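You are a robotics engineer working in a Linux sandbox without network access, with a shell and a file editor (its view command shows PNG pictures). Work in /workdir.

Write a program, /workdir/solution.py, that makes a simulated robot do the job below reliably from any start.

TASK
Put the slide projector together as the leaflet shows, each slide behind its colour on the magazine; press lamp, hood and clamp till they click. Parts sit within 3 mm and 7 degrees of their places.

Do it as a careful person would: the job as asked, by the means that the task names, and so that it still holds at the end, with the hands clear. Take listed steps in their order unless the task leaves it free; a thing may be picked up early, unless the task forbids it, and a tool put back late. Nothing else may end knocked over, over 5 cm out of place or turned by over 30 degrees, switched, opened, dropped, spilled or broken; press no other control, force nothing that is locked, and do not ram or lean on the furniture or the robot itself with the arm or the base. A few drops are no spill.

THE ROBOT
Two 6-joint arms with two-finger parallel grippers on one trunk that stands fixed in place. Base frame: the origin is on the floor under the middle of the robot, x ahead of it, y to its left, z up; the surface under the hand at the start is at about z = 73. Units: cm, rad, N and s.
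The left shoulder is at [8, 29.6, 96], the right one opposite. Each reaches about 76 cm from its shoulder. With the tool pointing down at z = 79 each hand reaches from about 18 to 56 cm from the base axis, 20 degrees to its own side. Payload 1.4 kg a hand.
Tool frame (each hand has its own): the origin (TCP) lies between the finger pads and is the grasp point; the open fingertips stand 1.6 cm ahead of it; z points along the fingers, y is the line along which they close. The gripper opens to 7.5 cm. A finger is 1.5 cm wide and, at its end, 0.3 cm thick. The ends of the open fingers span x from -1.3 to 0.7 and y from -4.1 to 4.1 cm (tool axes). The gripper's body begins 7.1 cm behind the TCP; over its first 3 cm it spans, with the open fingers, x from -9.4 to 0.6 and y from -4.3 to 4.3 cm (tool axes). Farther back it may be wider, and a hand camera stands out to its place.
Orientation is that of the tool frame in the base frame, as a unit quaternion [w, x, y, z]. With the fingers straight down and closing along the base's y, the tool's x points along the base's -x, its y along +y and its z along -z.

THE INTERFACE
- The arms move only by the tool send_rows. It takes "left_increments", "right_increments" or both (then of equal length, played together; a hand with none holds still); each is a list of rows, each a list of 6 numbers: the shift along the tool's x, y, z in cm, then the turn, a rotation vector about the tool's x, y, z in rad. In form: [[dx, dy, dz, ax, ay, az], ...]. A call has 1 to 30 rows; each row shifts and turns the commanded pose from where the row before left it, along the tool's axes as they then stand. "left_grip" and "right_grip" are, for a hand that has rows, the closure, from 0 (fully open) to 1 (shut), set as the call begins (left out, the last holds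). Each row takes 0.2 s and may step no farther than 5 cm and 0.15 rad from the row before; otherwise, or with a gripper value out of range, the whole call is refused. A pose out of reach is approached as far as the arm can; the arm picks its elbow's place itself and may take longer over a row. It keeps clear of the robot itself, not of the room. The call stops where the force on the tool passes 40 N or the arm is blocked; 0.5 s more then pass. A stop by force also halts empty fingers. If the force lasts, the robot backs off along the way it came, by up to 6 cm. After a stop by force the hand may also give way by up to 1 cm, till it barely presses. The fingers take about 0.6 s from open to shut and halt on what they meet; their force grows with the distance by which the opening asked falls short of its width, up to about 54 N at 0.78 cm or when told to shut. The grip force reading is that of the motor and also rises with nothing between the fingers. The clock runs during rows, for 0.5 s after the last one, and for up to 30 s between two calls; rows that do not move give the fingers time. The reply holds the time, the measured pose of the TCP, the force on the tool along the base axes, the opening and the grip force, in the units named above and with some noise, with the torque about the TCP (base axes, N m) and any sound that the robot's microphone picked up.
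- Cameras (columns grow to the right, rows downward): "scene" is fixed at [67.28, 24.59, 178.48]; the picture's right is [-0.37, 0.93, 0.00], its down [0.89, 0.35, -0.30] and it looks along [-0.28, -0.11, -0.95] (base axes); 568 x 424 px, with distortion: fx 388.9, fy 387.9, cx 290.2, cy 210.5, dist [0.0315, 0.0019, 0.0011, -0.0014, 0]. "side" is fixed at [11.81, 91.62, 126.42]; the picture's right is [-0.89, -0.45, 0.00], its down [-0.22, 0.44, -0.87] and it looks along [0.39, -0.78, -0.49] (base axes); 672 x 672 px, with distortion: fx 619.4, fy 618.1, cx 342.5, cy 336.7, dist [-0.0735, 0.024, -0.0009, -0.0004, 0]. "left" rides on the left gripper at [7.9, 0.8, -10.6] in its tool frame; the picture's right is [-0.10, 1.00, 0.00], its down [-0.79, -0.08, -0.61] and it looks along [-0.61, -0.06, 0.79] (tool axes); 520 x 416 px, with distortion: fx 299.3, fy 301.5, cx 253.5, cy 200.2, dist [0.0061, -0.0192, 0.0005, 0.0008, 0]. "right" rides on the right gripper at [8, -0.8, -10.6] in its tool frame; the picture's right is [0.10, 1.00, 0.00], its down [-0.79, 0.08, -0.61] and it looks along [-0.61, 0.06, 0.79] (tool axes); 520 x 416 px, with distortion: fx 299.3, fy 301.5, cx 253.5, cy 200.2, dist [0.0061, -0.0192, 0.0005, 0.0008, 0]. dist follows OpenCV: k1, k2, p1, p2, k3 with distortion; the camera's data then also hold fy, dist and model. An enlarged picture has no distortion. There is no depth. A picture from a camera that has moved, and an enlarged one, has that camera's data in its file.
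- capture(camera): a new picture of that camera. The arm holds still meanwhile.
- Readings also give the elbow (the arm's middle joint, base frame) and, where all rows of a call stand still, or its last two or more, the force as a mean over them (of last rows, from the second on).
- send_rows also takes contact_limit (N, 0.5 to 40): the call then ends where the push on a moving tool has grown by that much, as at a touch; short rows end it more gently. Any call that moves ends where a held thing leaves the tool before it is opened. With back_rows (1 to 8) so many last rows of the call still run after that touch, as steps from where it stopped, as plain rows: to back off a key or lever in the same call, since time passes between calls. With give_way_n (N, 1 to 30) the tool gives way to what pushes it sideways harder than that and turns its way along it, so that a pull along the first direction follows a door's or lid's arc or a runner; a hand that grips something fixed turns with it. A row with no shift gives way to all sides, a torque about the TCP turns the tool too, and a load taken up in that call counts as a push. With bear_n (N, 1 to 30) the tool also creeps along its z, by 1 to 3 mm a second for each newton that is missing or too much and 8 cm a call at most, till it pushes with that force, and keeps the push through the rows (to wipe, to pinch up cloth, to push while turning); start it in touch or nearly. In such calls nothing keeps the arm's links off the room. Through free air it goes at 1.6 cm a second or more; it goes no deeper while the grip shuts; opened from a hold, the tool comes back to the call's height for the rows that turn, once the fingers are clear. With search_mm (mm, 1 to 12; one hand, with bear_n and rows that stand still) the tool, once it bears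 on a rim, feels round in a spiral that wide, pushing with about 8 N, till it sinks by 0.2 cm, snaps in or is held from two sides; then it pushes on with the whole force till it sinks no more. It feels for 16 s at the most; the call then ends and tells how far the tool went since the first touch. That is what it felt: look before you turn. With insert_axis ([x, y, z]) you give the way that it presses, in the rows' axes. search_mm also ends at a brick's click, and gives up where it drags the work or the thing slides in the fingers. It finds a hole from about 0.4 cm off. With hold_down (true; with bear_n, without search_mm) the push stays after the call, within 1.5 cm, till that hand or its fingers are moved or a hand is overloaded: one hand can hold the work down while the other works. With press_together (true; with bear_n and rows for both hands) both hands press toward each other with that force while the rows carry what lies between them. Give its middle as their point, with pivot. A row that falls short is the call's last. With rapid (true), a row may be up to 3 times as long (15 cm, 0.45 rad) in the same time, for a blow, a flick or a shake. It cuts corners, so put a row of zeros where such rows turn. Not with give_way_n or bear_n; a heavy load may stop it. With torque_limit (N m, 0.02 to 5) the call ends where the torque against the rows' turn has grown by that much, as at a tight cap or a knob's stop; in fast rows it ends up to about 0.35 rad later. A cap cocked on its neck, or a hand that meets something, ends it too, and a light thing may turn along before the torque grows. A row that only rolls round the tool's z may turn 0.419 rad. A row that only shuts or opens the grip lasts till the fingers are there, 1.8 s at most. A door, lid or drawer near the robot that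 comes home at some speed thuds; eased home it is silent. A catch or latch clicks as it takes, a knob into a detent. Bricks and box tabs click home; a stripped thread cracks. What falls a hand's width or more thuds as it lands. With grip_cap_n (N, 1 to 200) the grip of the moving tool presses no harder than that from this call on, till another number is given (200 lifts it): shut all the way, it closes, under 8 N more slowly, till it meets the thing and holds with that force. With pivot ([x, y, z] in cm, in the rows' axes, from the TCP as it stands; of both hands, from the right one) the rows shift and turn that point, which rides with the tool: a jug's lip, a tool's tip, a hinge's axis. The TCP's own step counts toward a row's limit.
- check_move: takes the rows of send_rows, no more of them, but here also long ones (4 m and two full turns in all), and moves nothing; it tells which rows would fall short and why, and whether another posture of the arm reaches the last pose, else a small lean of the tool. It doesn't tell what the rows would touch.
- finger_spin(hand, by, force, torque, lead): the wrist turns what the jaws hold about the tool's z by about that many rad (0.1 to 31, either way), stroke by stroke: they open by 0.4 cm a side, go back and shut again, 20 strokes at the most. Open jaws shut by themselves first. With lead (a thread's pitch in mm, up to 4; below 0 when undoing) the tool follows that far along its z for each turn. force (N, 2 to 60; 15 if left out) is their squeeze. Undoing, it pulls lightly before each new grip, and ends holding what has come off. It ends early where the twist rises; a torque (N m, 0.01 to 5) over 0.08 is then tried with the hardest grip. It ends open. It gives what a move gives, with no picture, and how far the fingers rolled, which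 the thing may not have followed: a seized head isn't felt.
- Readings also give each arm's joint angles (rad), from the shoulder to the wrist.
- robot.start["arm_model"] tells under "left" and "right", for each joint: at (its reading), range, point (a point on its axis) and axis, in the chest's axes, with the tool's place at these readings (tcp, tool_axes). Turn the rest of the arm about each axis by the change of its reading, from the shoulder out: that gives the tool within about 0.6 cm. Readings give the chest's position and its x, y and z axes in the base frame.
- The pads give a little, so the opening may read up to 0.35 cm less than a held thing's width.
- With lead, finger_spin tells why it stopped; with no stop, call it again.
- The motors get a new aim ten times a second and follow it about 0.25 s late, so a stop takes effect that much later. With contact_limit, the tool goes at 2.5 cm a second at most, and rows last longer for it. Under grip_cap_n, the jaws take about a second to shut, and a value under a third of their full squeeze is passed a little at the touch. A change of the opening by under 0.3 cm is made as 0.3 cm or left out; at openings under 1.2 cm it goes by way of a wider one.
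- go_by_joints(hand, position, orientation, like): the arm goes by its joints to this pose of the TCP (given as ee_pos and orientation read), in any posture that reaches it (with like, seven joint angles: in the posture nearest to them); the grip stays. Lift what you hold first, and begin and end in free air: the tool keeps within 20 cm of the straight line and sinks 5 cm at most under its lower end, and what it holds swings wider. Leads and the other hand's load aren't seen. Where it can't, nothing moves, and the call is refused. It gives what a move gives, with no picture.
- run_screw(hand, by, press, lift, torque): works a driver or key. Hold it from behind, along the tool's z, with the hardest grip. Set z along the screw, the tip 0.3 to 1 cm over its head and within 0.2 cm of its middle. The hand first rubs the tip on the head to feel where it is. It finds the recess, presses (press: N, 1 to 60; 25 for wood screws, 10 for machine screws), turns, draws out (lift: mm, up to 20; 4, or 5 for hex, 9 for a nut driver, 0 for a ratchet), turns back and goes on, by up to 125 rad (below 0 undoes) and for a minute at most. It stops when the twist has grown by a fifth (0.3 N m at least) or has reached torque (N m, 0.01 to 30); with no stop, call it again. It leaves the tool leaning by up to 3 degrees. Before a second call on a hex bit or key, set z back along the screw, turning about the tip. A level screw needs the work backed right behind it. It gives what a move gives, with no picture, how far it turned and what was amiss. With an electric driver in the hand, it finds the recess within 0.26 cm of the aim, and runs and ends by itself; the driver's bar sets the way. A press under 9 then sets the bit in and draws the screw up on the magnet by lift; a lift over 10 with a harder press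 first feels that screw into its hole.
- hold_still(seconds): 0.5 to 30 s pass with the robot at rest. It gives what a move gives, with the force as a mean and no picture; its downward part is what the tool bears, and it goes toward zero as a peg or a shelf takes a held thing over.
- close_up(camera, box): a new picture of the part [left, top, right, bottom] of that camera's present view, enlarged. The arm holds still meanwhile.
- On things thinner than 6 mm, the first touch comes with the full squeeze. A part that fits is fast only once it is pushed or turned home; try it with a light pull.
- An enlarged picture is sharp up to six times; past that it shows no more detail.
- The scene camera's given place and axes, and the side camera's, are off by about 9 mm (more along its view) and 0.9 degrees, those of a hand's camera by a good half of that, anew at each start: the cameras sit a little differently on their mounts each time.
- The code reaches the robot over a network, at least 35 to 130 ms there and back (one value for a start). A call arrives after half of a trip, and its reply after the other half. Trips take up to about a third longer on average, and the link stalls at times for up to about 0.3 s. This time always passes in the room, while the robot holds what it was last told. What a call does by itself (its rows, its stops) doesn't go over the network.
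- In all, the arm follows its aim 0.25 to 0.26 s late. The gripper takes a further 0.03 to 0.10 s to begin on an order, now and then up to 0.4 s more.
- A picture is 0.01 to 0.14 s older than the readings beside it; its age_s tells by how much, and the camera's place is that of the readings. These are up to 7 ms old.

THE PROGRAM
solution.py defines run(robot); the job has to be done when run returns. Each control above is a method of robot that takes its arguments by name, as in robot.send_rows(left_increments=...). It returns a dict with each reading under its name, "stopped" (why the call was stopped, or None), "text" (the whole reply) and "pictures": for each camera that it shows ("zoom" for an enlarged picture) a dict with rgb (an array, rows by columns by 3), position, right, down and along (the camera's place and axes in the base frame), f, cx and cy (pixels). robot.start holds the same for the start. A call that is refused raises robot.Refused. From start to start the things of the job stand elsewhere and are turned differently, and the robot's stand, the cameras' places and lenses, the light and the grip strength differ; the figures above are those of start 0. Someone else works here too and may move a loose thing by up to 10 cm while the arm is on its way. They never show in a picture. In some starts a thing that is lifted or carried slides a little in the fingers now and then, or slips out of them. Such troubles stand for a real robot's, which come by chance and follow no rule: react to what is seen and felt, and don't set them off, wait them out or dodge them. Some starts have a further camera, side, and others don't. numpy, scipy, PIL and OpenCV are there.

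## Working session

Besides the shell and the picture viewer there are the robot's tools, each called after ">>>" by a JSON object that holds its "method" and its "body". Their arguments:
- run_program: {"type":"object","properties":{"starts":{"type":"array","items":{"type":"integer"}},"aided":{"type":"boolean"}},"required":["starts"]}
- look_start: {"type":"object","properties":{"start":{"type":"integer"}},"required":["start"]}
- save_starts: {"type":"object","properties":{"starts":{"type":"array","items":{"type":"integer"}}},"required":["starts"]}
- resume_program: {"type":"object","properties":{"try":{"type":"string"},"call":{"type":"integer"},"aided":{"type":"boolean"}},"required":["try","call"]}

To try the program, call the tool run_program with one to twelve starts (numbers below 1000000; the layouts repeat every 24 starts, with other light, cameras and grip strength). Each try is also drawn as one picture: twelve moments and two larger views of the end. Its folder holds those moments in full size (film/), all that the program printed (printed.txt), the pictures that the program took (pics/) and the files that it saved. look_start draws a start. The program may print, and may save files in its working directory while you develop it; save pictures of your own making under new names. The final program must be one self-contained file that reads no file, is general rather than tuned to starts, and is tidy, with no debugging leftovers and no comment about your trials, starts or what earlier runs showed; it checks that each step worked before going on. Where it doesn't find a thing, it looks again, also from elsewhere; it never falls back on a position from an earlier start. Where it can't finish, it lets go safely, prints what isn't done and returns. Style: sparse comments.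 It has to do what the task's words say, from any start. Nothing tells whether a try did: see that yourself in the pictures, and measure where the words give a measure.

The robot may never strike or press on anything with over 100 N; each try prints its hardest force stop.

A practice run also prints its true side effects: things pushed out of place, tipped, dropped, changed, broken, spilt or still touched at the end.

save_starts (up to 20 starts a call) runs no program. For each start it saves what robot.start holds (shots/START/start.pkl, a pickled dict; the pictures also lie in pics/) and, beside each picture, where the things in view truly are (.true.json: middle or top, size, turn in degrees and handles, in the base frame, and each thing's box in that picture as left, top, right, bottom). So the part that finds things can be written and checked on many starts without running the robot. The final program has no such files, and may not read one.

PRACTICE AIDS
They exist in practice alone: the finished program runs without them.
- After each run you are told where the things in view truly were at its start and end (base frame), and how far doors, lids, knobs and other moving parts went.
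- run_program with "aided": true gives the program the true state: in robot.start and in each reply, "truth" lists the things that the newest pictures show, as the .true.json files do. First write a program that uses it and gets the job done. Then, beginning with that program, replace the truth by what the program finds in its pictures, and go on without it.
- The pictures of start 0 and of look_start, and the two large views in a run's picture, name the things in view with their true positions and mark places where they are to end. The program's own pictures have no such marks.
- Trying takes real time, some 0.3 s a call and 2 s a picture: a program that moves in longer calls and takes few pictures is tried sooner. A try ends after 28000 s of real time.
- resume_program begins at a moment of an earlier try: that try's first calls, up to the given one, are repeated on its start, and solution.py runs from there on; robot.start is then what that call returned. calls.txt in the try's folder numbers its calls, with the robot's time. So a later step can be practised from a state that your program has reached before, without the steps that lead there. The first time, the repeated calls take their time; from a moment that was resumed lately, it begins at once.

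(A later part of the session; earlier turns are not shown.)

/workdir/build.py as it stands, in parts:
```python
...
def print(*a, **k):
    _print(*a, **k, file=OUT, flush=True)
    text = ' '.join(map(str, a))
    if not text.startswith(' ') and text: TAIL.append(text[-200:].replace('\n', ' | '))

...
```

>>> {"method": "run_program", "body": {"starts": [121,123,125,131,134,136,138,140,142,143]}}

```text
start 121: the program ran to its end; ended at 1639 s after 801 calls; force stops 0; side effects: none; picture: runs/039_start121/film.png
truly, at the start (base frame, cm): slide projector middle [49.2, 12.1, 77.8], turned -98.0 degrees; lamp mirror middle [37.9, 47.2, 76.3], turned -89.0 degrees; condenser middle [46.8, 39.5, 76.3], turned 70.0 degrees; heat filter middle [38.2, 32.2, 76.3], turned -89.0 degrees; condenser middle [48.4, 54.8, 73.7], turned -66.0 degrees; projection lens middle [58.3, -3.9, 75.2], turned -157.0 degrees; slide magazine middle [49.0, -18.3, 75.1], turned -90.0 degrees; green slide middle [39.0, -18.0, 76.3], turned -90.0 degrees; red slide middle [39.0, -9.0, 76.3], turned -90.0 degrees; white slide middle [39.0, -27.0, 76.3], turned -90.0 degrees; blue slide middle [39.0, -21.0, 76.3], turned -90.0 degrees; yellow slide middle [39.0, -15.0, 76.3], turned -90.0 degrees; purple slide middle [39.0, -24.0, 76.3], turned -90.0 degrees; orange slide middle [39.0, -12.0, 76.3], turned -90.0 degrees; projector lamp middle [48.4, 29.7, 74.9], turned 92.0 degrees; lamp hood middle [59.4, 36.4, 78.1], turned -87.0 degrees
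truly, at the end (base frame, cm): slide projector middle [41.2, 11.2, 77.8], turned -98.0 degrees; lamp mirror middle [46.8, 21.5, 79.3], turned -98.0 degrees; condenser middle [45.9, 15.5, 79.3], turned 82.0 degrees; heat filter middle [45.6, 13.3, 79.3], turned -99.0 degrees; condenser middle [45.3, 11.2, 79.3], turned -98.0 degrees; projection lens middle [43.9, 1.7, 79.3], turned -99.0 degrees; slide magazine middle [36.2, 10.1, 77.3], turned -98.0 degrees; green slide middle [37.0, 15.4, 78.9], turned -98.0 degrees; red slide middle [36.8, 13.9, 78.9], turned -98.0 degrees; white slide middle [36.6, 12.4, 78.9], turned -98.0 degrees; blue slide middle [36.4, 10.9, 78.9], turned -98.0 degrees; yellow slide middle [36.1, 9.4, 78.9], turned -98.0 degrees; purple slide middle [35.9, 7.9, 78.9], turned -97.0 degrees; orange slide middle [35.7, 6.5, 78.9], turned -98.0 degrees; projector lamp middle [46.3, 18.6, 79.0], turned 101.0 degrees; lamp hood middle [46.0, 16.3, 80.3], turned -98.0 degrees
the condenser 2 is not where it was
found condenser 2[47.4 18.8 77. ] missing []
the left arm was held up
found condenser 2[47.1 19.1 77. ] missing []
the condenser 2 is not where it was
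found condenser 2[48.4 53.5 73.9] missing []
the condenser 2 has slid in the fingers
shove hood F=0.0 [59.3 34.7 78.1] to [56.8 26.6 78.1] by -16
found clamp[ 64.7 -17.8  74. ] missing []
The projector is put together.
cpu 205 calls 801

start 123: the program ran to its end; ended at 1357 s after 676 calls; force stops 0; side effects: none; picture: runs/039_start123/film.png
truly, at the start (base frame, cm): slide projector middle [49.5, 11.0, 77.8], turned -90.0 degrees; lamp mirror middle [37.1, 47.4, 76.3], turned -87.0 degrees; condenser middle [42.4, 48.4, 76.3], turned 23.0 degrees; heat filter middle [37.9, 32.4, 76.3], turned -87.0 degrees; condenser middle [39.0, 39.0, 76.3], turned -171.0 degrees; projection lens middle [59.1, -5.0, 75.2], turned -179.0 degrees; slide magazine middle [49.2, -18.1, 75.1], turned -88.0 degrees; green slide middle [39.2, -18.1, 76.3], turned -88.0 degrees; red slide middle [38.9, -9.1, 76.3], turned -88.0 degrees; white slide middle [39.5, -27.1, 76.3], turned -88.0 degrees; blue slide middle [39.3, -21.1, 76.3], turned -88.0 degrees; yellow slide middle [39.1, -15.1, 76.3], turned -88.0 degrees; purple slide middle [39.4, -24.1, 76.3], turned -88.0 degrees; orange slide middle [39.0, -12.1, 76.3], turned -88.0 degrees; projector lamp middle [47.3, 30.3, 74.9], turned 3.0 degrees; lamp hood middle [58.8, 42.3, 78.1], turned 81.0 degrees
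truly, at the end (base frame, cm): slide projector middle [46.3, 9.0, 77.8], turned -90.0 degrees; lamp mirror middle [50.2, 20.0, 79.3], turned -90.0 degrees; condenser middle [50.3, 14.0, 79.3], turned 90.0 degrees; heat filter middle [50.3, 11.8, 79.3], turned -90.0 degrees; condenser middle [50.3, 9.6, 79.3], turned -90.0 degrees; projection lens middle [50.4, 0.2, 79.3], turned -89.0 degrees; slide magazine middle [41.5, 7.2, 77.3], turned -90.0 degrees; green slide middle [41.5, 12.5, 78.9], turned -89.0 degrees; red slide middle [41.5, 11.0, 78.9], turned -90.0 degrees; white slide middle [41.5, 9.5, 78.9], turned -90.0 degrees; blue slide middle [41.5, 8.1, 78.9], turned -89.0 degrees; yellow slide middle [41.5, 6.5, 78.9], turned -90.0 degrees; purple slide middle [41.6, 5.1, 78.9], turned -90.0 degrees; orange slide middle [41.6, 3.6, 78.9], turned -90.0 degrees; projector lamp middle [50.2, 17.1, 79.0], turned -167.0 degrees; lamp hood middle [50.2, 14.8, 80.3], turned -90.0 degrees
the magazine is not where it was
found magazine[ 47.7 -21.9  75.3] missing []
The projector is put together.
cpu 109 calls 676

start 125: the program ran to its end; ended at 1410 s after 704 calls; force stops 0; side effects: none; picture: runs/039_start125/film.png
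truly, at the start (base frame, cm): slide projector middle [59.3, 7.2, 77.8], turned -89.0 degrees; lamp mirror middle [49.0, 42.5, 76.3], turned -90.0 degrees; condenser middle [56.6, 34.1, 76.3], turned -4.0 degrees; heat filter middle [49.0, 27.5, 76.3], turned -90.0 degrees; condenser middle [49.2, 49.8, 73.7], turned -56.0 degrees; projection lens middle [67.8, -17.7, 76.3], turned -91.0 degrees; slide magazine middle [57.8, -21.8, 75.1], turned -91.0 degrees; green slide middle [47.8, -21.4, 76.3], turned -91.0 degrees; red slide middle [47.9, -12.4, 76.3], turned -91.0 degrees; white slide middle [47.7, -30.4, 76.3], turned -91.0 degrees; blue slide middle [47.8, -24.4, 76.3], turned -91.0 degrees; yellow slide middle [47.8, -18.4, 76.3], turned -91.0 degrees; purple slide middle [47.7, -27.4, 76.3], turned -91.0 degrees; orange slide middle [47.9, -15.4, 76.3], turned -91.0 degrees; projector lamp middle [56.0, 26.9, 74.9], turned 98.0 degrees; lamp hood middle [76.1, 38.3, 78.0], turned -128.0 degrees
truly, at the end (base frame, cm): slide projector middle [50.8, 5.3, 77.8], turned -84.0 degrees; lamp mirror middle [53.6, 16.7, 79.3], turned -83.0 degrees; condenser middle [54.2, 10.7, 79.3], turned -84.0 degrees; heat filter middle [54.5, 8.5, 79.3], turned -84.0 degrees; condenser middle [54.6, 6.3, 79.3], turned 96.0 degrees; projection lens middle [55.8, -3.2, 79.3], turned -84.0 degrees; slide magazine middle [46.3, 3.0, 77.3], turned -84.0 degrees; green slide middle [45.7, 8.2, 78.9], turned -84.0 degrees; red slide middle [45.9, 6.7, 78.9], turned -84.0 degrees; white slide middle [46.0, 5.3, 78.9], turned -84.0 degrees; blue slide middle [46.2, 3.8, 78.9], turned -84.0 degrees; yellow slide middle [46.4, 2.3, 78.9], turned -84.0 degrees; purple slide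 middle [46.5, 0.8, 78.9], turned -84.0 degrees; orange slide middle [46.7, -0.8, 78.9], turned -84.0 degrees; projector lamp middle [53.8, 13.8, 79.0], turned -164.0 degrees; lamp hood middle [54.1, 11.5, 80.3], turned -84.0 degrees
The projector is put together.
cpu 102 calls 704

start 131: the program ran to its end; ended at 1182 s after 591 calls; force stops 0; side effects: none; picture: runs/039_start131/film.png
truly, at the start (base frame, cm): slide projector middle [51.0, 4.7, 77.8], turned 174.0 degrees; lamp mirror middle [38.7, 38.9, 76.3], turned -92.0 degrees; condenser middle [48.3, 32.3, 76.3], turned -74.0 degrees; heat filter middle [38.3, 23.9, 76.3], turned -92.0 degrees; condenser middle [47.0, 37.6, 76.3], turned -113.0 degrees; projection lens middle [57.5, -23.3, 76.3], turned -91.0 degrees; slide magazine middle [47.4, -27.4, 75.1], turned -91.0 degrees; green slide middle [37.4, -26.9, 76.3], turned -91.0 degrees; red slide middle [37.6, -17.9, 76.3], turned -91.0 degrees; white slide middle [37.3, -35.9, 76.3], turned -91.0 degrees; blue slide middle [37.4, -29.9, 76.3], turned -91.0 degrees; yellow slide middle [37.5, -23.9, 76.3], turned -91.0 degrees; purple slide middle [37.3, -32.9, 76.3], turned -91.0 degrees; orange slide middle [37.5, -20.9, 76.3], turned -91.0 degrees; projector lamp middle [50.4, 22.4, 74.9], turned 106.0 degrees; lamp hood middle [64.5, 30.7, 78.1], turned 163.0 degrees
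truly, at the end (base frame, cm): slide projector middle [45.3, 6.5, 77.8], turned 175.0 degrees; lamp mirror middle [55.9, 1.6, 79.3], turned 175.0 degrees; condenser middle [49.9, 2.0, 79.3], turned -5.0 degrees; heat filter middle [47.8, 2.3, 79.3], turned 175.0 degrees; condenser middle [45.6, 2.4, 79.3], turned 175.0 degrees; projection lens middle [36.0, 3.3, 79.3], turned 175.0 degrees; slide magazine middle [44.0, 11.4, 77.3], turned 175.0 degrees; green slide middle [49.3, 11.0, 78.9], turned -5.0 degrees; red slide middle [47.8, 11.1, 78.9], turned 175.0 degrees; white slide middle [46.3, 11.3, 78.9], turned -5.0 degrees; blue slide middle [44.8, 11.4, 78.9], turned -5.0 degrees; yellow slide middle [43.3, 11.5, 78.9], turned -4.0 degrees; purple slide middle [41.8, 11.6, 78.9], turned -5.0 degrees; orange slide middle [40.3, 11.7, 78.9], turned -5.0 degrees; projector lamp middle [53.0, 1.8, 79.0], turned -159.0 degrees; lamp hood middle [50.7, 2.0, 80.3], turned 175.0 degrees
The projector is put together.
cpu 82 calls 591

start 134: the program ran to its end; ended at 1711 s after 807 calls; force stops 0; side effects: none; picture: runs/039_start134/film.png
truly, at the start (base frame, cm): slide projector middle [54.0, 0.5, 77.8], turned -4.0 degrees; lamp mirror middle [44.4, 40.1, 76.3], turned -90.0 degrees; condenser middle [43.8, 37.4, 75.8], turned -102.0 degrees; heat filter middle [44.3, 25.0, 76.3], turned -90.0 degrees; condenser middle [53.6, 39.1, 76.3], turned -60.0 degrees; projection lens middle [64.9, -17.8, 76.0], turned -164.0 degrees; slide magazine middle [52.8, -27.8, 75.1], turned -91.0 degrees; green slide middle [42.8, -27.4, 76.3], turned -91.0 degrees; red slide middle [42.9, -18.4, 76.3], turned -91.0 degrees; white slide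 middle [42.7, -36.4, 76.3], turned -91.0 degrees; blue slide middle [42.8, -30.4, 76.3], turned -91.0 degrees; yellow slide middle [42.9, -24.4, 76.3], turned -91.0 degrees; purple slide middle [42.8, -33.4, 76.3], turned -91.0 degrees; orange slide middle [42.9, -21.4, 76.3], turned -91.0 degrees; projector lamp middle [46.3, 21.7, 74.9], turned -135.0 degrees; lamp hood middle [61.0, 22.0, 78.1], turned -130.0 degrees
truly, at the end (base frame, cm): slide projector middle [47.4, -5.4, 77.8], turned -4.0 degrees; lamp mirror middle [36.8, -0.5, 79.3], turned -5.0 degrees; condenser middle [42.7, -1.0, 79.3], turned 175.0 degrees; heat filter middle [44.9, -1.2, 79.3], turned -4.0 degrees; condenser middle [47.1, -1.4, 79.3], turned -4.0 degrees; projection lens middle [56.7, -2.1, 79.3], turned -4.0 degrees; slide magazine middle [48.8, -10.3, 77.3], turned -4.0 degrees; green slide middle [43.5, -9.9, 78.9], turned -4.0 degrees; red slide middle [45.1, -10.0, 78.9], turned -4.0 degrees; white slide middle [46.6, -10.1, 78.9], turned -4.0 degrees; blue slide middle [48.1, -10.2, 78.9], turned -4.0 degrees; yellow slide middle [49.5, -10.3, 78.9], turned -4.0 degrees; purple slide middle [51.1, -10.4, 78.9], turned -4.0 degrees; orange slide middle [52.6, -10.5, 78.9], turned -4.0 degrees; projector lamp middle [39.6, -0.8, 79.0], turned -116.0 degrees; lamp hood middle [41.9, -1.0, 80.3], turned -4.0 degrees
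there is no way to take the hood
found missing []
there is no way to take the hood
found missing []
there is no way to take the hood
found missing []
no click hood
no click hood
The projector is put together.
cpu 138 calls 807

start 136: the program ran to its end; ended at 1372 s after 725 calls; force stops 0; side effects: none; picture: runs/039_start136/film.png
truly, at the start (base frame, cm): slide projector middle [49.9, -0.3, 77.8], turned -92.0 degrees; lamp mirror middle [39.0, 37.5, 76.3], turned -90.0 degrees; condenser middle [50.3, 35.6, 76.3], turned 5.0 degrees; heat filter middle [39.0, 22.5, 76.3], turned -90.0 degrees; condenser middle [44.1, 44.6, 73.7], turned -161.0 degrees; projection lens middle [59.4, -25.1, 76.3], turned -93.0 degrees; slide magazine middle [49.2, -28.8, 75.1], turned -93.0 degrees; green slide middle [39.3, -27.9, 76.3], turned -93.0 degrees; red slide middle [39.8, -18.9, 76.3], turned -93.0 degrees; white slide middle [38.7, -36.9, 76.3], turned -93.0 degrees; blue slide middle [39.1, -30.9, 76.3], turned -93.0 degrees; yellow slide middle [39.4, -24.9, 76.3], turned -93.0 degrees; purple slide middle [38.9, -33.9, 76.3], turned -93.0 degrees; orange slide middle [39.6, -21.9, 76.3], turned -93.0 degrees; projector lamp middle [57.9, 15.3, 74.1], turned 127.0 degrees; lamp hood middle [65.5, 31.5, 78.0], turned -98.0 degrees
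truly, at the end (base frame, cm): slide projector middle [42.1, -2.2, 77.8], turned -85.0 degrees; lamp mirror middle [45.2, 9.1, 79.3], turned -85.0 degrees; condenser middle [45.7, 3.1, 79.3], turned -85.0 degrees; heat filter middle [45.8, 0.9, 79.3], turned -85.0 degrees; condenser middle [46.1, -1.3, 79.3], turned -85.0 degrees; projection lens middle [47.0, -10.8, 79.3], turned -85.0 degrees; slide magazine middle [37.5, -4.4, 77.3], turned -85.0 degrees; green slide middle [37.1, 0.8, 78.9], turned -85.0 degrees; red slide middle [37.3, -0.7, 78.9], turned -85.0 degrees; white slide middle [37.4, -2.2, 78.9], turned -85.0 degrees; blue slide middle [37.5, -3.6, 78.9], turned -85.0 degrees; yellow slide middle [37.6, -5.1, 78.9], turned -85.0 degrees; purple slide middle [37.8, -6.6, 78.9], turned -85.0 degrees; orange slide middle [37.9, -8.2, 78.9], turned -85.0 degrees; projector lamp middle [45.4, 6.2, 79.0], turned 96.0 degrees; lamp hood middle [45.6, 3.9, 80.3], turned -85.0 degrees
the condenser 2 is not where it was
found condenser 2[40.  50.8 75.2] missing []
the condenser 2 is not where it was
found condenser 2[40.1 50.5 73.9] missing []
the condenser 2 has slid in the fingers
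shove hood F=0.0 [65.5 31.4 78. ] to [61.1 23.1 78. ] by -18
found hood[65.4 21.6 77.5] missing []
shove hood F=0.0 [65.4 21.8 77.8] to [62.6 30.7 77.8] by 18
found hood[66.2 21.5 77.5] missing []
The projector is put together.
cpu 124 calls 725

start 138: the program ran to its end; ended at 1676 s after 817 calls; force stops 0; side effects: none; picture: runs/039_start138/film.png
truly, at the start (base frame, cm): slide projector middle [54.3, 16.0, 77.8], turned -92.0 degrees; lamp mirror middle [45.3, 51.1, 76.3], turned -87.0 degrees; condenser middle [59.8, 40.7, 76.3], turned 156.0 degrees; heat filter middle [46.0, 36.1, 76.3], turned -87.0 degrees; condenser middle [55.2, 58.7, 73.7], turned -128.0 degrees; projection lens middle [67.2, -3.8, 76.0], turned 114.0 degrees; slide magazine middle [52.6, -11.9, 75.1], turned -96.0 degrees; green slide middle [42.7, -10.6, 76.3], turned -96.0 degrees; red slide middle [43.6, -1.7, 76.3], turned -96.0 degrees; white slide middle [41.8, -19.6, 76.3], turned -96.0 degrees; blue slide middle [42.4, -13.6, 76.3], turned -96.0 degrees; yellow slide middle [43.0, -7.6, 76.3], turned -96.0 degrees; purple slide middle [42.1, -16.6, 76.3], turned -96.0 degrees; orange slide middle [43.3, -4.6, 76.3], turned -96.0 degrees; projector lamp middle [52.1, 35.1, 74.9], turned -16.0 degrees; lamp hood middle [70.4, 46.1, 78.1], turned 103.0 degrees
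truly, at the end (base frame, cm): slide projector middle [44.5, 14.3, 77.8], turned -92.0 degrees; lamp mirror middle [48.9, 25.1, 79.3], turned -93.0 degrees; condenser middle [48.7, 19.1, 79.3], turned 88.0 degrees; heat filter middle [48.6, 16.9, 79.3], turned -92.0 degrees; condenser middle [48.5, 14.7, 79.3], turned 88.0 degrees; projection lens middle [48.1, 5.1, 79.3], turned -92.0 degrees; slide magazine middle [39.6, 12.7, 77.3], turned -92.0 degrees; green slide middle [39.9, 18.0, 78.9], turned -93.0 degrees; red slide middle [39.8, 16.5, 78.9], turned -92.0 degrees; white slide middle [39.7, 15.0, 78.9], turned -93.0 degrees; blue slide middle [39.6, 13.5, 78.9], turned -92.0 degrees; yellow slide middle [39.6, 11.9, 78.9], turned -92.0 degrees; purple slide middle [39.6, 10.5, 78.9], turned -92.0 degrees; orange slide middle [39.5, 9.0, 78.9], turned -92.0 degrees; projector lamp middle [48.8, 22.2, 79.0], turned -162.0 degrees; lamp hood middle [48.7, 19.9, 80.3], turned -92.0 degrees
the projector is not where it was
found projector[49.6 15.3 77.8] missing []
the condenser 2 is not where it was
found condenser 2[55.4 58.4 73.6] missing []
shove hood F=0.0 [70.4 46.2 78.1] to [69.1 36.9 78.1] by -18
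found hood[73.  37.1 77.6] missing []
shove hood F=0.0 [73.  37.2 77.7] to [73.4 43.7 77.7] by -12
found hood[74.  43.1 77.5] missing []
found missing []
The projector is put together.
cpu 151 calls 817

start 140: the program ran to its end; ended at 1280 s after 634 calls; force stops 0; side effects: none; picture: runs/039_start140/film.png
truly, at the start (base frame, cm): slide projector middle [54.2, 0.0, 77.8], turned 161.0 degrees; lamp mirror middle [44.0, 37.5, 76.3], turned -90.0 degrees; condenser middle [59.4, 41.7, 75.5], turned 93.0 degrees; heat filter middle [44.0, 22.5, 76.3], turned -90.0 degrees; condenser middle [51.7, 33.3, 76.3], turned -123.0 degrees; projection lens middle [63.9, -24.1, 76.3], turned -90.0 degrees; slide magazine middle [54.0, -28.3, 75.1], turned -90.0 degrees; green slide middle [44.0, -28.0, 76.3], turned -90.0 degrees; red slide middle [44.0, -19.0, 76.3], turned -90.0 degrees; white slide middle [44.0, -37.0, 76.3], turned -90.0 degrees; blue slide middle [44.0, -31.0, 76.3], turned -90.0 degrees; yellow slide middle [44.0, -25.0, 76.3], turned -90.0 degrees; purple slide middle [44.0, -34.0, 76.3], turned -90.0 degrees; orange slide middle [44.0, -22.0, 76.3], turned -90.0 degrees; projector lamp middle [57.1, 15.9, 74.1], turned 150.0 degrees; lamp hood middle [64.3, 23.4, 78.1], turned -160.0 degrees
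truly, at the end (base frame, cm): slide projector middle [48.9, -2.1, 77.8], turned 157.0 degrees; lamp mirror middle [57.5, -10.0, 79.3], turned 157.0 degrees; condenser middle [51.9, -7.7, 79.3], turned 157.0 degrees; heat filter middle [50.0, -6.9, 79.3], turned 157.0 degrees; condenser middle [47.9, -6.1, 79.3], turned 157.0 degrees; projection lens middle [39.1, -2.3, 79.3], turned 157.0 degrees; slide magazine middle [49.2, 3.0, 77.3], turned 157.0 degrees; green slide middle [54.1, 1.0, 78.9], turned -23.0 degrees; red slide middle [52.7, 1.6, 78.9], turned -23.0 degrees; white slide middle [51.3, 2.2, 78.9], turned -23.0 degrees; blue slide middle [49.9, 2.7, 78.9], turned -23.0 degrees; yellow slide middle [48.6, 3.3, 78.9], turned -23.0 degrees; purple slide middle [47.1, 3.9, 78.9], turned -23.0 degrees; orange slide middle [45.8, 4.5, 78.9], turned -22.0 degrees; projector lamp middle [54.8, -8.9, 79.0], turned 153.0 degrees; lamp hood middle [52.7, -8.1, 80.3], turned 157.0 degrees
The projector is put together.
cpu 99 calls 634

start 142: the program ran to its end; ended at 1087 s after 532 calls; force stops 0; side effects: proj clamp on the floor; picture: runs/039_start142/film.png
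truly, at the start (base frame, cm): slide projector middle [62.5, 2.4, 77.8], turned -97.0 degrees; lamp mirror middle [49.0, 37.5, 76.3], turned -90.0 degrees; condenser middle [48.6, 43.6, 73.7], turned 6.0 degrees; heat filter middle [49.0, 22.5, 76.3], turned -90.0 degrees; condenser middle [61.1, 43.8, 73.8], turned 90.0 degrees; projection lens middle [77.8, -7.6, 75.2], turned 159.0 degrees; slide magazine middle [59.0, -28.3, 75.1], turned -90.0 degrees; green slide middle [49.0, -28.0, 76.3], turned -90.0 degrees; red slide middle [49.0, -19.0, 76.3], turned -90.0 degrees; white slide middle [49.0, -37.0, 76.3], turned -90.0 degrees; blue slide middle [49.0, -31.0, 76.3], turned -90.0 degrees; yellow slide middle [49.0, -25.0, 76.3], turned -90.0 degrees; purple slide middle [49.0, -34.0, 76.3], turned -90.0 degrees; orange slide middle [49.0, -22.0, 76.3], turned -90.0 degrees; projector lamp middle [51.6, 25.5, 74.9], turned 91.0 degrees; lamp hood middle [74.2, 30.6, 78.1], turned 42.0 degrees
truly, at the end (base frame, cm): slide projector middle [47.7, -2.4, 77.8], turned -87.0 degrees; lamp mirror middle [51.1, 8.8, 79.3], turned -87.0 degrees; condenser middle [51.6, -1.5, 79.3], turned -86.0 degrees; heat filter middle [51.5, 0.6, 79.3], turned -87.0 degrees; condenser middle [51.4, 2.8, 79.3], turned 93.0 degrees; projection lens middle [52.2, -11.1, 79.3], turned -87.0 degrees; slide magazine middle [58.6, -32.0, 75.1], turned -82.0 degrees; green slide middle [48.7, -33.2, 76.3], turned -82.0 degrees; red slide middle [47.3, -24.3, 76.3], turned -82.0 degrees; white slide middle [50.0, -42.1, 76.3], turned -82.0 degrees; blue slide middle [49.1, -36.2, 76.3], turned -82.0 degrees; yellow slide middle [48.2, -30.3, 76.3], turned -82.0 degrees; purple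 slide middle [49.5, -39.2, 76.3], turned -82.0 degrees; orange slide middle [47.8, -27.3, 76.3], turned -82.0 degrees; projector lamp middle [51.2, 6.0, 79.0], turned -148.0 degrees; lamp hood middle [51.3, 3.7, 80.3], turned -87.0 degrees
the fingers did not close on the condenser 2
found missing []
shove lens F=3.5 [77.3 -7.7 75.2] to [ 72.8 -15.5  75.2] by 0
  -27.4  76.3] yellow[ 47.4 -30.3  76.3] green[ 47.9 -33.3  76.3] blue[ 48.3 -36.3  76.3] purple[ 48.7 -39.2  76.3] white[ 49.1 -42.2  76.3] magazine[ 57.8 -32.   75.4] lens[76.8 -8.7 75.1] missing []
there is no way to take the lens
found missing []
there is no way to take the lens
found missing []
the clamp is nowhere to be seen
Not done: clamp, magazine, red, orange, yellow, green, blue, purple, white
cpu 114 calls 532

start 143: the program ran to its end; ended at 1787 s after 820 calls; force stops 0; side effects: none; picture: runs/039_start143/film.png
truly, at the start (base frame, cm): slide projector middle [55.0, 11.3, 77.8], turned -172.0 degrees; lamp mirror middle [44.7, 46.3, 76.3], turned -93.0 degrees; condenser middle [58.2, 37.1, 76.3], turned -164.0 degrees; heat filter middle [44.0, 31.3, 76.3], turned -93.0 degrees; condenser middle [54.0, 48.8, 76.3], turned 52.0 degrees; projection lens middle [64.2, -12.6, 76.3], turned -92.0 degrees; slide magazine middle [54.1, -16.4, 75.1], turned -92.0 degrees; green slide middle [44.1, -15.7, 76.3], turned -92.0 degrees; red slide middle [44.5, -6.7, 76.3], turned -92.0 degrees; white slide middle [43.8, -24.7, 76.3], turned -92.0 degrees; blue slide middle [44.0, -18.7, 76.3], turned -92.0 degrees; yellow slide middle [44.2, -12.7, 76.3], turned -92.0 degrees; purple slide middle [43.9, -21.7, 76.3], turned -92.0 degrees; orange slide middle [44.4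, -9.7, 76.3], turned -92.0 degrees; projector lamp middle [54.1, 33.3, 76.8], turned -93.0 degrees; lamp hood middle [66.4, 38.0, 78.1], turned 93.0 degrees
truly, at the end (base frame, cm): slide projector middle [49.2, 14.9, 77.8], turned -165.0 degrees; lamp mirror middle [60.9, 13.9, 79.3], turned -165.0 degrees; condenser middle [50.9, 11.2, 79.3], turned -165.0 degrees; heat filter middle [53.0, 11.7, 79.3], turned -165.0 degrees; condenser middle [55.1, 12.4, 79.3], turned 15.0 degrees; projection lens middle [41.5, 8.8, 79.3], turned -165.0 degrees; slide magazine middle [46.3, 19.1, 77.3], turned -165.0 degrees; green slide middle [51.4, 20.5, 78.9], turned -165.0 degrees; red slide middle [49.9, 20.1, 78.9], turned -165.0 degrees; white slide middle [48.5, 19.7, 78.9], turned -165.0 degrees; blue slide middle [47.0, 19.3, 78.9], turned -165.0 degrees; yellow slide middle [45.6, 19.0, 78.9], turned -165.0 degrees; purple slide middle [44.2, 18.6, 78.9], turned -165.0 degrees; orange slide middle [42.6, 18.2, 78.9], turned -165.0 degrees; projector lamp middle [58.1, 13.1, 79.0], turned -166.0 degrees; lamp hood middle [55.9, 12.5, 80.3], turned -165.0 degrees
shove hood F=0.0 [66.1 38.1 78.1] to [64.7 32.6 78.1] by -11
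found hood[65.4 33.  78. ] missing []
the fingers met something at the clamp
found missing []
the white does not go in
The projector is put together.
cpu 144 calls 820
```

```bash
cd /workdir && export OMP_NUM_THREADS=1 OPENBLAS_NUM_THREADS=1 && cp -r src src_039 && awk '/== lens/,/== clamp/' runs/039_start142/trace.txt | cut -c1-200 | head -34; grep -n "slide tra" runs/039_start142/trace.txt | grep -o "^[0-9]*:\|slide tra[^;]*" | paste - - | awk '$NF !~ /d=0\.[0-2]/' | head
```

```text
 == lens (call 299, t=604.8)
  in_seat False [ 24.8   -4.12 111.96] [ 9.97 28.78  2.18]
  plan stroke R [-4.5  -7.79  0.  ] F=3.5 tilt 60 cost=8.84 1.0s
  approach (call 299)
  plan stroke R [-4.5  -7.79  0.  ] F=3.5 tilt 60 cost=8.84 0.9s
    #300 t=612.7 l n=24 [13.89, 60.13, 100.94] F[0.8, -0.1, 0.0] op=3.01/0.0 
    #301 t=616.7 r n=17 [71.79, -7.38, 87.97] F[-0.9, -1.0, 0.0] op=4.0/0.2 
    #302 t=618.9 r n=8 [62.29, -11.54, 85.24] F[0.9, 0.6, -1.0] op=7.5/0.1 
    @303 r  *lens 0.62/331/c2 d=0.31,0.4
  plan stroke R [-4.5  -7.79  0.  ] F=3.5 tilt 60 cost=8.83 0.9s
shove lens F=3.5 [77.3 -7.7 75.2] to [ 72.8 -15.5  75.2] by 0
    #304 t=622.2 r n=8 [72.28, -7.81, 88.38] F[-0.3, 0.4, 0.2] op=4.0/0.1 
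    #305 t=627.0 r n=21 [74.48, -7.1, 79.71] F[4.6, 1.6, -0.7] op=3.7/0.0 
    #306 t=633.5 r n=30 [69.15, -14.23, 75.4] F[2.3, 1.4, -0.6] op=3.7/0.1 
    #307 t=634.7 r n=3 [68.58, -15.25, 75.37] F[1.4, 1.7, 0.2] op=3.7/0.0 
    #308 t=635.7 r n=2 [68.63, -15.13, 75.46] F[-0.9, -0.3, -0.6] op=3.7/0.2  heard: thud
    #309 t=639.0 r n=14 [68.41, -15.2, 85.94] F[0.0, 0.8, -0.9] op=3.7/0.0 
    #310 t=645.0 r n=27 [14.6, -60.71, 101.32] F[0.0, 0.7, -0.4] op=3.7/0.0 
  stock @319
  *slide tra 0.72/568/c2 d=3.71,8.6
  *optics tr 0.74/495/c0 d=0.01,0.0
  *projector 0.53/635/c0 d=0.01,0.0
found slide tray[ 58.3 -31.8  74.7] red[ 46.6 -24.4  76.3] orange[ 47.  -27.4  76.3] yellow[ 47.4 -30.3  76.3] green[ 47.9 -33.3  76.3] blue[ 48.3 -36.3  76.3] purple[ 48.7 -39.2  76.3] white[ 49.1 -4
  in_seat False [ 24.44  -4.21 122.19] [10.9  28.37  2.09]
  plan_pick L g=0 w=3.82 cost=inf skew=0 tilts 0>0  0.7s
  plan_pick L g=0 w=3.82 cost=inf skew=0 tilts 0>0  0.7s
  plan_pick L g=0 w=3.82 cost=inf skew=0 tilts 0>0  0.7s
  plan_pick L g=0 w=3.82 cost=inf skew=0 tilts 0>0  0.7s
  plan stroke R [-0.69 -3.94  0.  ] F=3.5 tilt 65 cost=15.63 0.7s
  plan_haul R g=25 w=0.80 cost=1.85 skew=0 tilts 15>15 via [47.34 -4.12 73.  ] up [-0.  0.  1.] 0.0s
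  approach (call 319)
  plan_haul R g=25 w=0.80 cost=1.85 skew=0 tilts 15>15 via [47.34 -4.12 73.  ] up [-0.  0.  1.] 0.0s
    #320 t=659.5 r n=27 [49.59, -0.35, 87.94] F[-0.6, -0.1, 0.2] op=4.0/0.0 
    @321 r   hood 0.81/639/c2 d=0.27,0.2;   optics tr 0.72/85/c1 d=0.06,0.1;  *projector 0.56/648/c1 d=0.08,0.1
421:	slide tra 0.72/568/c2 d=3.71,8.6
424:	slide tray[ 58.3 -31.8  74.7] red[ 46.6 -24.4  76.3] orange[ 47.  -27.4  76.3] yellow[ 47.4 -30.3  76.3] green[ 47.9 -33.3  76.3] blue[ 48.3 -36.3  76.3] purple[ 48.7 -39.2  76.3] white[ 49.1 -42.2  76.3] magazine[ 57.8 -32.   75.4] lens[76.8 -8.7 75.1] missing []
```

```bash
cd /workdir && export OMP_NUM_THREADS=1 OPENBLAS_NUM_THREADS=1 && ls runs/039_start142/stock*.jpg; python - <<'EOF'
import cv2,glob,numpy as np,re
fs=sorted(glob.glob('runs/039_start142/stock*.jpg'),key=lambda f:int(re.findall(r'stock(\d+)',f)[0]))
ims=[cv2.imread(f) for f in fs[:4]]
print([i.shape for i in ims],fs)
ims=[cv2.resize(i[250:950,0:700],(460,460),interpolation=cv2.INTER_AREA) for i in ims[:3]]
cv2.imwrite('v/a.png',np.hstack(ims))
EOF
```

```text
runs/039_start142/stock11.jpg
runs/039_start142/stock188.jpg
runs/039_start142/stock319.jpg
runs/039_start142/stock348.jpg
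runs/039_start142/stock381.jpg
runs/039_start142/stock414.jpg
runs/039_start142/stock447.jpg
runs/039_start142/stock490.jpg
[(1303, 1166, 3), (1306, 1164, 3), (1306, 1164, 3), (1306, 1164, 3)] ['runs/039_start142/stock11.jpg', 'runs/039_start142/stock188.jpg', 'runs/039_start142/stock319.jpg', 'runs/039_start142/stock348.jpg', 'runs/039_start142/stock381.jpg', 'runs/039_start142/stock414.jpg', 'runs/039_start142/stock447.jpg', 'runs/039_start142/stock490.jpg']
```

View /workdir/v/a.png

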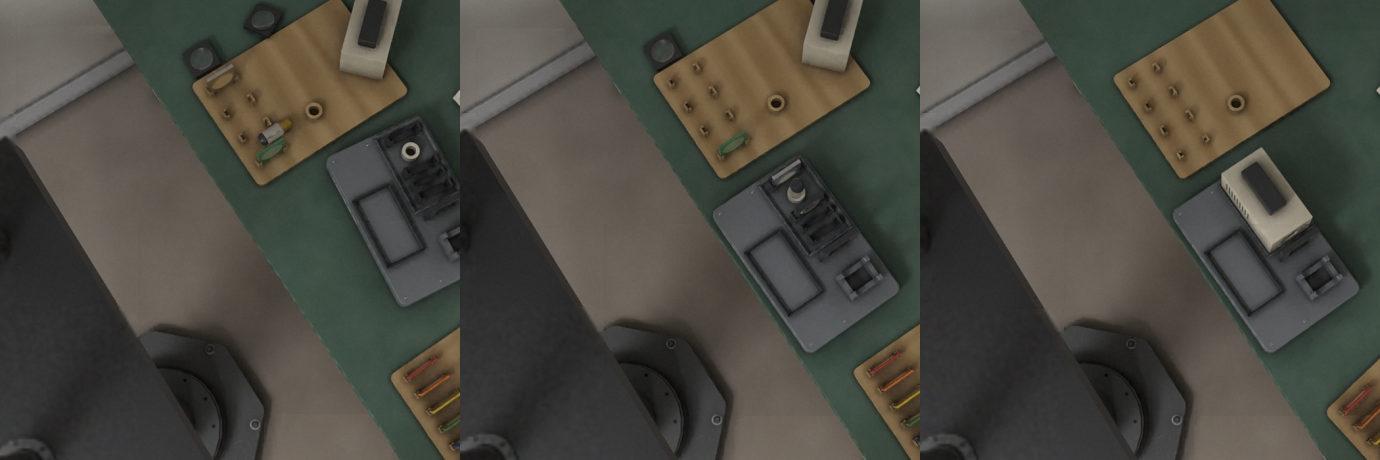

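```bash
cd /workdir && awk '/== lens/,/== clamp/' runs/039_start142/trace.txt | grep -v "^    #\|^  \*\|cost=inf" | sed 's/ [a-z ]* 0\..*\*/ */' | cut -c1-120 | sed -n 14,64p; echo; awk '/== hood/,/== lens/' runs/039_start134/trace.txt | grep -v "^    #\|^  \*\|cost=inf" | sed 's/ [a-z ]* 0\..*\*/ */' | cut -c1-120 | uniq | head -75
```

```text
  approach (call 319)
  plan_haul R g=25 w=0.80 cost=1.85 skew=0 tilts 15>15 via [47.34 -4.12 73.  ] up [-0.  0.  1.] 0.0s
    @321 *projector 0.56/648/c1 d=0.08,0.1
  plan_haul R g=25 w=0.80 cost=1.15 skew=0 tilts 15>15 via [47.35 -4.11 73.  ] up [-0.  0.  1.] 0.0s
  close_on (call 321)
    @323 *projector 0.53/652/c1 d=0.09,0.1
  open_and_leave (call 329)
    @334 *projector 0.55/638/c0 d=0.05,0.1
    @336 *projector 0.59/637/c0 d=0.05,0.0
  approach (call 336)
    @338 *lens 0.60/322/c2 d=0.17,1.6
there is no way to take the lens
  stock @348
found missing []
  in_seat False [ 24.45  -4.1  125.03] [ 7.01 28.37  2.2 ]
  plan stroke R [-1.39 -7.88  0.  ] F=3.5 tilt 65 cost=13.35 0.9s
  plan_haul R g=118 w=0.80 cost=1.29 skew=0 tilts 15>15 via [46.18 -3.31 73.  ] up [-0. -0.  1.] 0.0s
  approach (call 348)
  plan_haul R g=118 w=0.80 cost=1.29 skew=0 tilts 15>15 via [46.18 -3.31 73.  ] up [-0. -0.  1.] 0.0s
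    @351 *projector 0.57/761/c2 d=0.11,0.2
  plan_haul R g=118 w=0.80 cost=0.74 skew=0 tilts 15>15 via [46.19 -3.31 73.  ] up [-0. -0.  1.] 0.0s
  close_on (call 351)
    @354 *projector 0.52/559/c0 d=0.06,0.0
  open_and_leave (call 362)
    @368 *projector 0.53/736/c2 d=0.18,0.6
    @370 *projector 0.53/733/c0 d=0.03,0.0
  approach (call 370)
    @371 *lens 0.60/322/c1 d=0.05,0.2
there is no way to take the lens
  stock @381
found missing []
  in_seat False [ 24.86  -4.13 125.11] [ 7.2  28.8   2.16]
  plan stroke R [-1.74 -9.85  0.  ] F=3.5 tilt 65 cost=9.98 0.9s
  plan_haul R g=167 w=0.80 cost=1.05 skew=0 tilts 23>23 via [45.75 -3.23 73.01] up [-0.  0.  1.] 0.0s
  approach (call 381)
  plan_haul R g=167 w=0.80 cost=1.05 skew=0 tilts 23>23 via [45.75 -3.23 73.01] up [-0.  0.  1.] 0.0s
    @384 *projector 0.54/755/c0 d=0.05,0.1
  plan_haul R g=167 w=0.80 cost=0.55 skew=0 tilts 23>23 via [45.75 -3.23 73.01] up [-0.  0.  1.] 0.0s
  close_on (call 384)
    @387 *projector 0.48/453/c0 d=0.03,0.0
  open_and_leave (call 395)
    @401 *projector 0.54/751/c2 d=0.16,0.5
    @403 *projector 0.51/749/c0 d=0.02,0.0
  approach (call 403)
    @404 *lens 0.59/313/c1 d=0.07,0.3
there is no way to take the lens
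  stock @414
found missing []
  in_seat False [ 25.26  -4.14 125.42] [ 7.46 29.21  2.16]
  plan stroke R [-0.35 -1.97  0.  ] F=3.5 tilt 65 cost=16.23 0.7s
  plan_haul R g=25 w=0.80 cost=0.80 skew=0 tilts 15>15 via [47.29 -1.15 73.01] up [-0.  0.  1.] 0.0s

 == hood (call 192, t=389.8)
  in_seat False [ 25.69  -2.17 125.28] [ 8.55 25.42  0.83]
  plan_pick L g=224 w=2.90 cost=4.58 skew=0 tilts 23>23 via [41. 10. 73.] up [0. 0. 1.] 0.3s
  plan_haul L g=202 w=0.80 cost=0.47 skew=0 tilts 30>30 via [45.46 -7.03 73.01] up [-0.  0.  1.] 0.0s
  approach (call 192)
  plan_haul L g=202 w=0.80 cost=0.47 skew=0 tilts 30>30 via [45.46 -7.03 73.01] up [-0.  0.  1.] 0.0s
    @194 *projector 0.59/900/c0 d=0.07,0.1
  plan_haul L g=202 w=0.80 cost=-0.03 skew=0 tilts 30>30 via [45.46 -7.02 73.01] up [-0.  0.  1.] 0.0s
  close_on (call 194)
    @196 l  *projector 0.60/900/c1 d=0.14,0.1
  open_and_leave (call 200)
    @205 l  *projector 0.58/900/c2 d=1.28,0.8
    @206 *projector 0.54/900/c0 d=0.03,0.1
  approach (call 206)
    @208 *hood 0.76/515/c1 d=0.09,0.1
there is no way to take the hood
  stock @217
found missing []
  in_seat False [ 29.81  -2.17 125.84] [11.41 28.46  0.83]
  approach (call 217)
    @219 *hood 0.78/615/c0 d=0.04,0.1
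there is no way to take the hood
  stock @227
found missing []
  in_seat False [ 29.81  -2.17 125.84] [11.41 28.46  0.83]
  approach (call 227)
    @229 *hood 0.77/620/c0 d=0.04,0.1
there is no way to take the hood
  stock @237
found missing []
  in_seat False [ 29.81  -2.17 125.84] [11.41 28.45  0.82]
  plan_pick L g=226 w=2.90 cost=8.89 skew=0 tilts 30>30 via [59.  36.  73.8] up [0. 0. 1.] 0.3s
  approach (call 237)
  plan_pick L g=226 w=2.90 cost=8.89 skew=0 tilts 30>30 via [59.  36.  73.8] up [0. 0. 1.] 0.3s
    @239 *hood 0.78/274/c1 d=0.04,0.0
  plan_pick L g=226 w=2.90 cost=8.39 skew=0 tilts 30>30 via [59.  36.  73.8] up [0. 0. 1.] 0.3s
  close_on (call 239)
    @241 *hood 0.76/299/c1 d=0.03,0.0
    @246 *hood 0.69/344/c0 d=0.04,0.4
  plan_place L g=0 w=2.95 cost=8.36 skew=0 tilts 0>30 via [59.  36.  73.8] up [0. 0. 1.] 0.2s
  set_in (call 246)
  post_witness (call 248)
    @251 *hood 0.70/346/c23 d=0.21,1.2
    @252 *hood 0.78/603/c5 d=0.16,0.6
    @255 *hood 0.72/325/c5 d=0.06,0.1
    @256 *hood 0.78/670/c2 d=0.08,0.2
    feel left [ 0.25 -0.07  0.65]
  open_and_leave (call 257)
  in_seat False [ 41.67  -2.18 124.73] [ 9.38 42.89  0.81]
  plan_pick L g=105 w=2.90 cost=4.77 skew=0 tilts 15>15 via [43. 50. 73.] up [0. 0. 1.] 0.2s
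  approach (call 261)
  plan_pick L g=105 w=2.90 cost=4.77 skew=0 tilts 15>15 via [43. 50. 73.] up [0. 0. 1.] 0.2s
    @263 *hood 0.83/202/c1 d=0.13,1.2
  plan_pick L g=105 w=2.90 cost=4.82 skew=0 tilts 15>15 via [43. 50. 73.] up [0. 0. 1.] 0.2s
  close_on (call 263)
    @265 *hood 0.77/252/c0 d=0.04,0.2
    @270 *hood 0.69/279/c0 d=0.07,0.3
  plan_place L g=0 w=2.95 cost=4.18 skew=0 tilts 0>15 via [43. 50. 73.] up [0. 0. 1.] 0.2s
  set_in (call 270)
  post_witness (call 272)
    @273 *hood 0.73/274/c0 d=0.02,0.1
    @274 *hood 0.54/146/c1 d=0.12,0.3
    @277 *hood 0.75/273/c0 d=0.00,0.0
    @278 *hood 0.78/666/c1 d=0.07,0.2
    feel left [0.06 0.07 0.58]
  open_and_leave (call 281)
  in_seat False [51.51 -2.96 15.17] [-7.85 55.46  0.01]
  plan_pick L g=60 w=2.90 cost=0.26 skew=0 tilts 8>7  0.0s
  approach (call 285)
  plan_pick L g=60 w=2.90 cost=0.26 skew=0 tilts 8>7  0.0s
    @287 *hood 0.81/311/c0 d=0.09,0.5
  plan_pick L g=60 w=2.90 cost=-0.24 skew=0 tilts 7>7  0.0s
  close_on (call 287)
    @289 *hood 0.80/304/c0 d=0.02,0.1
    @295 *hood 0.77/320/c0 d=0.03,0.2
```

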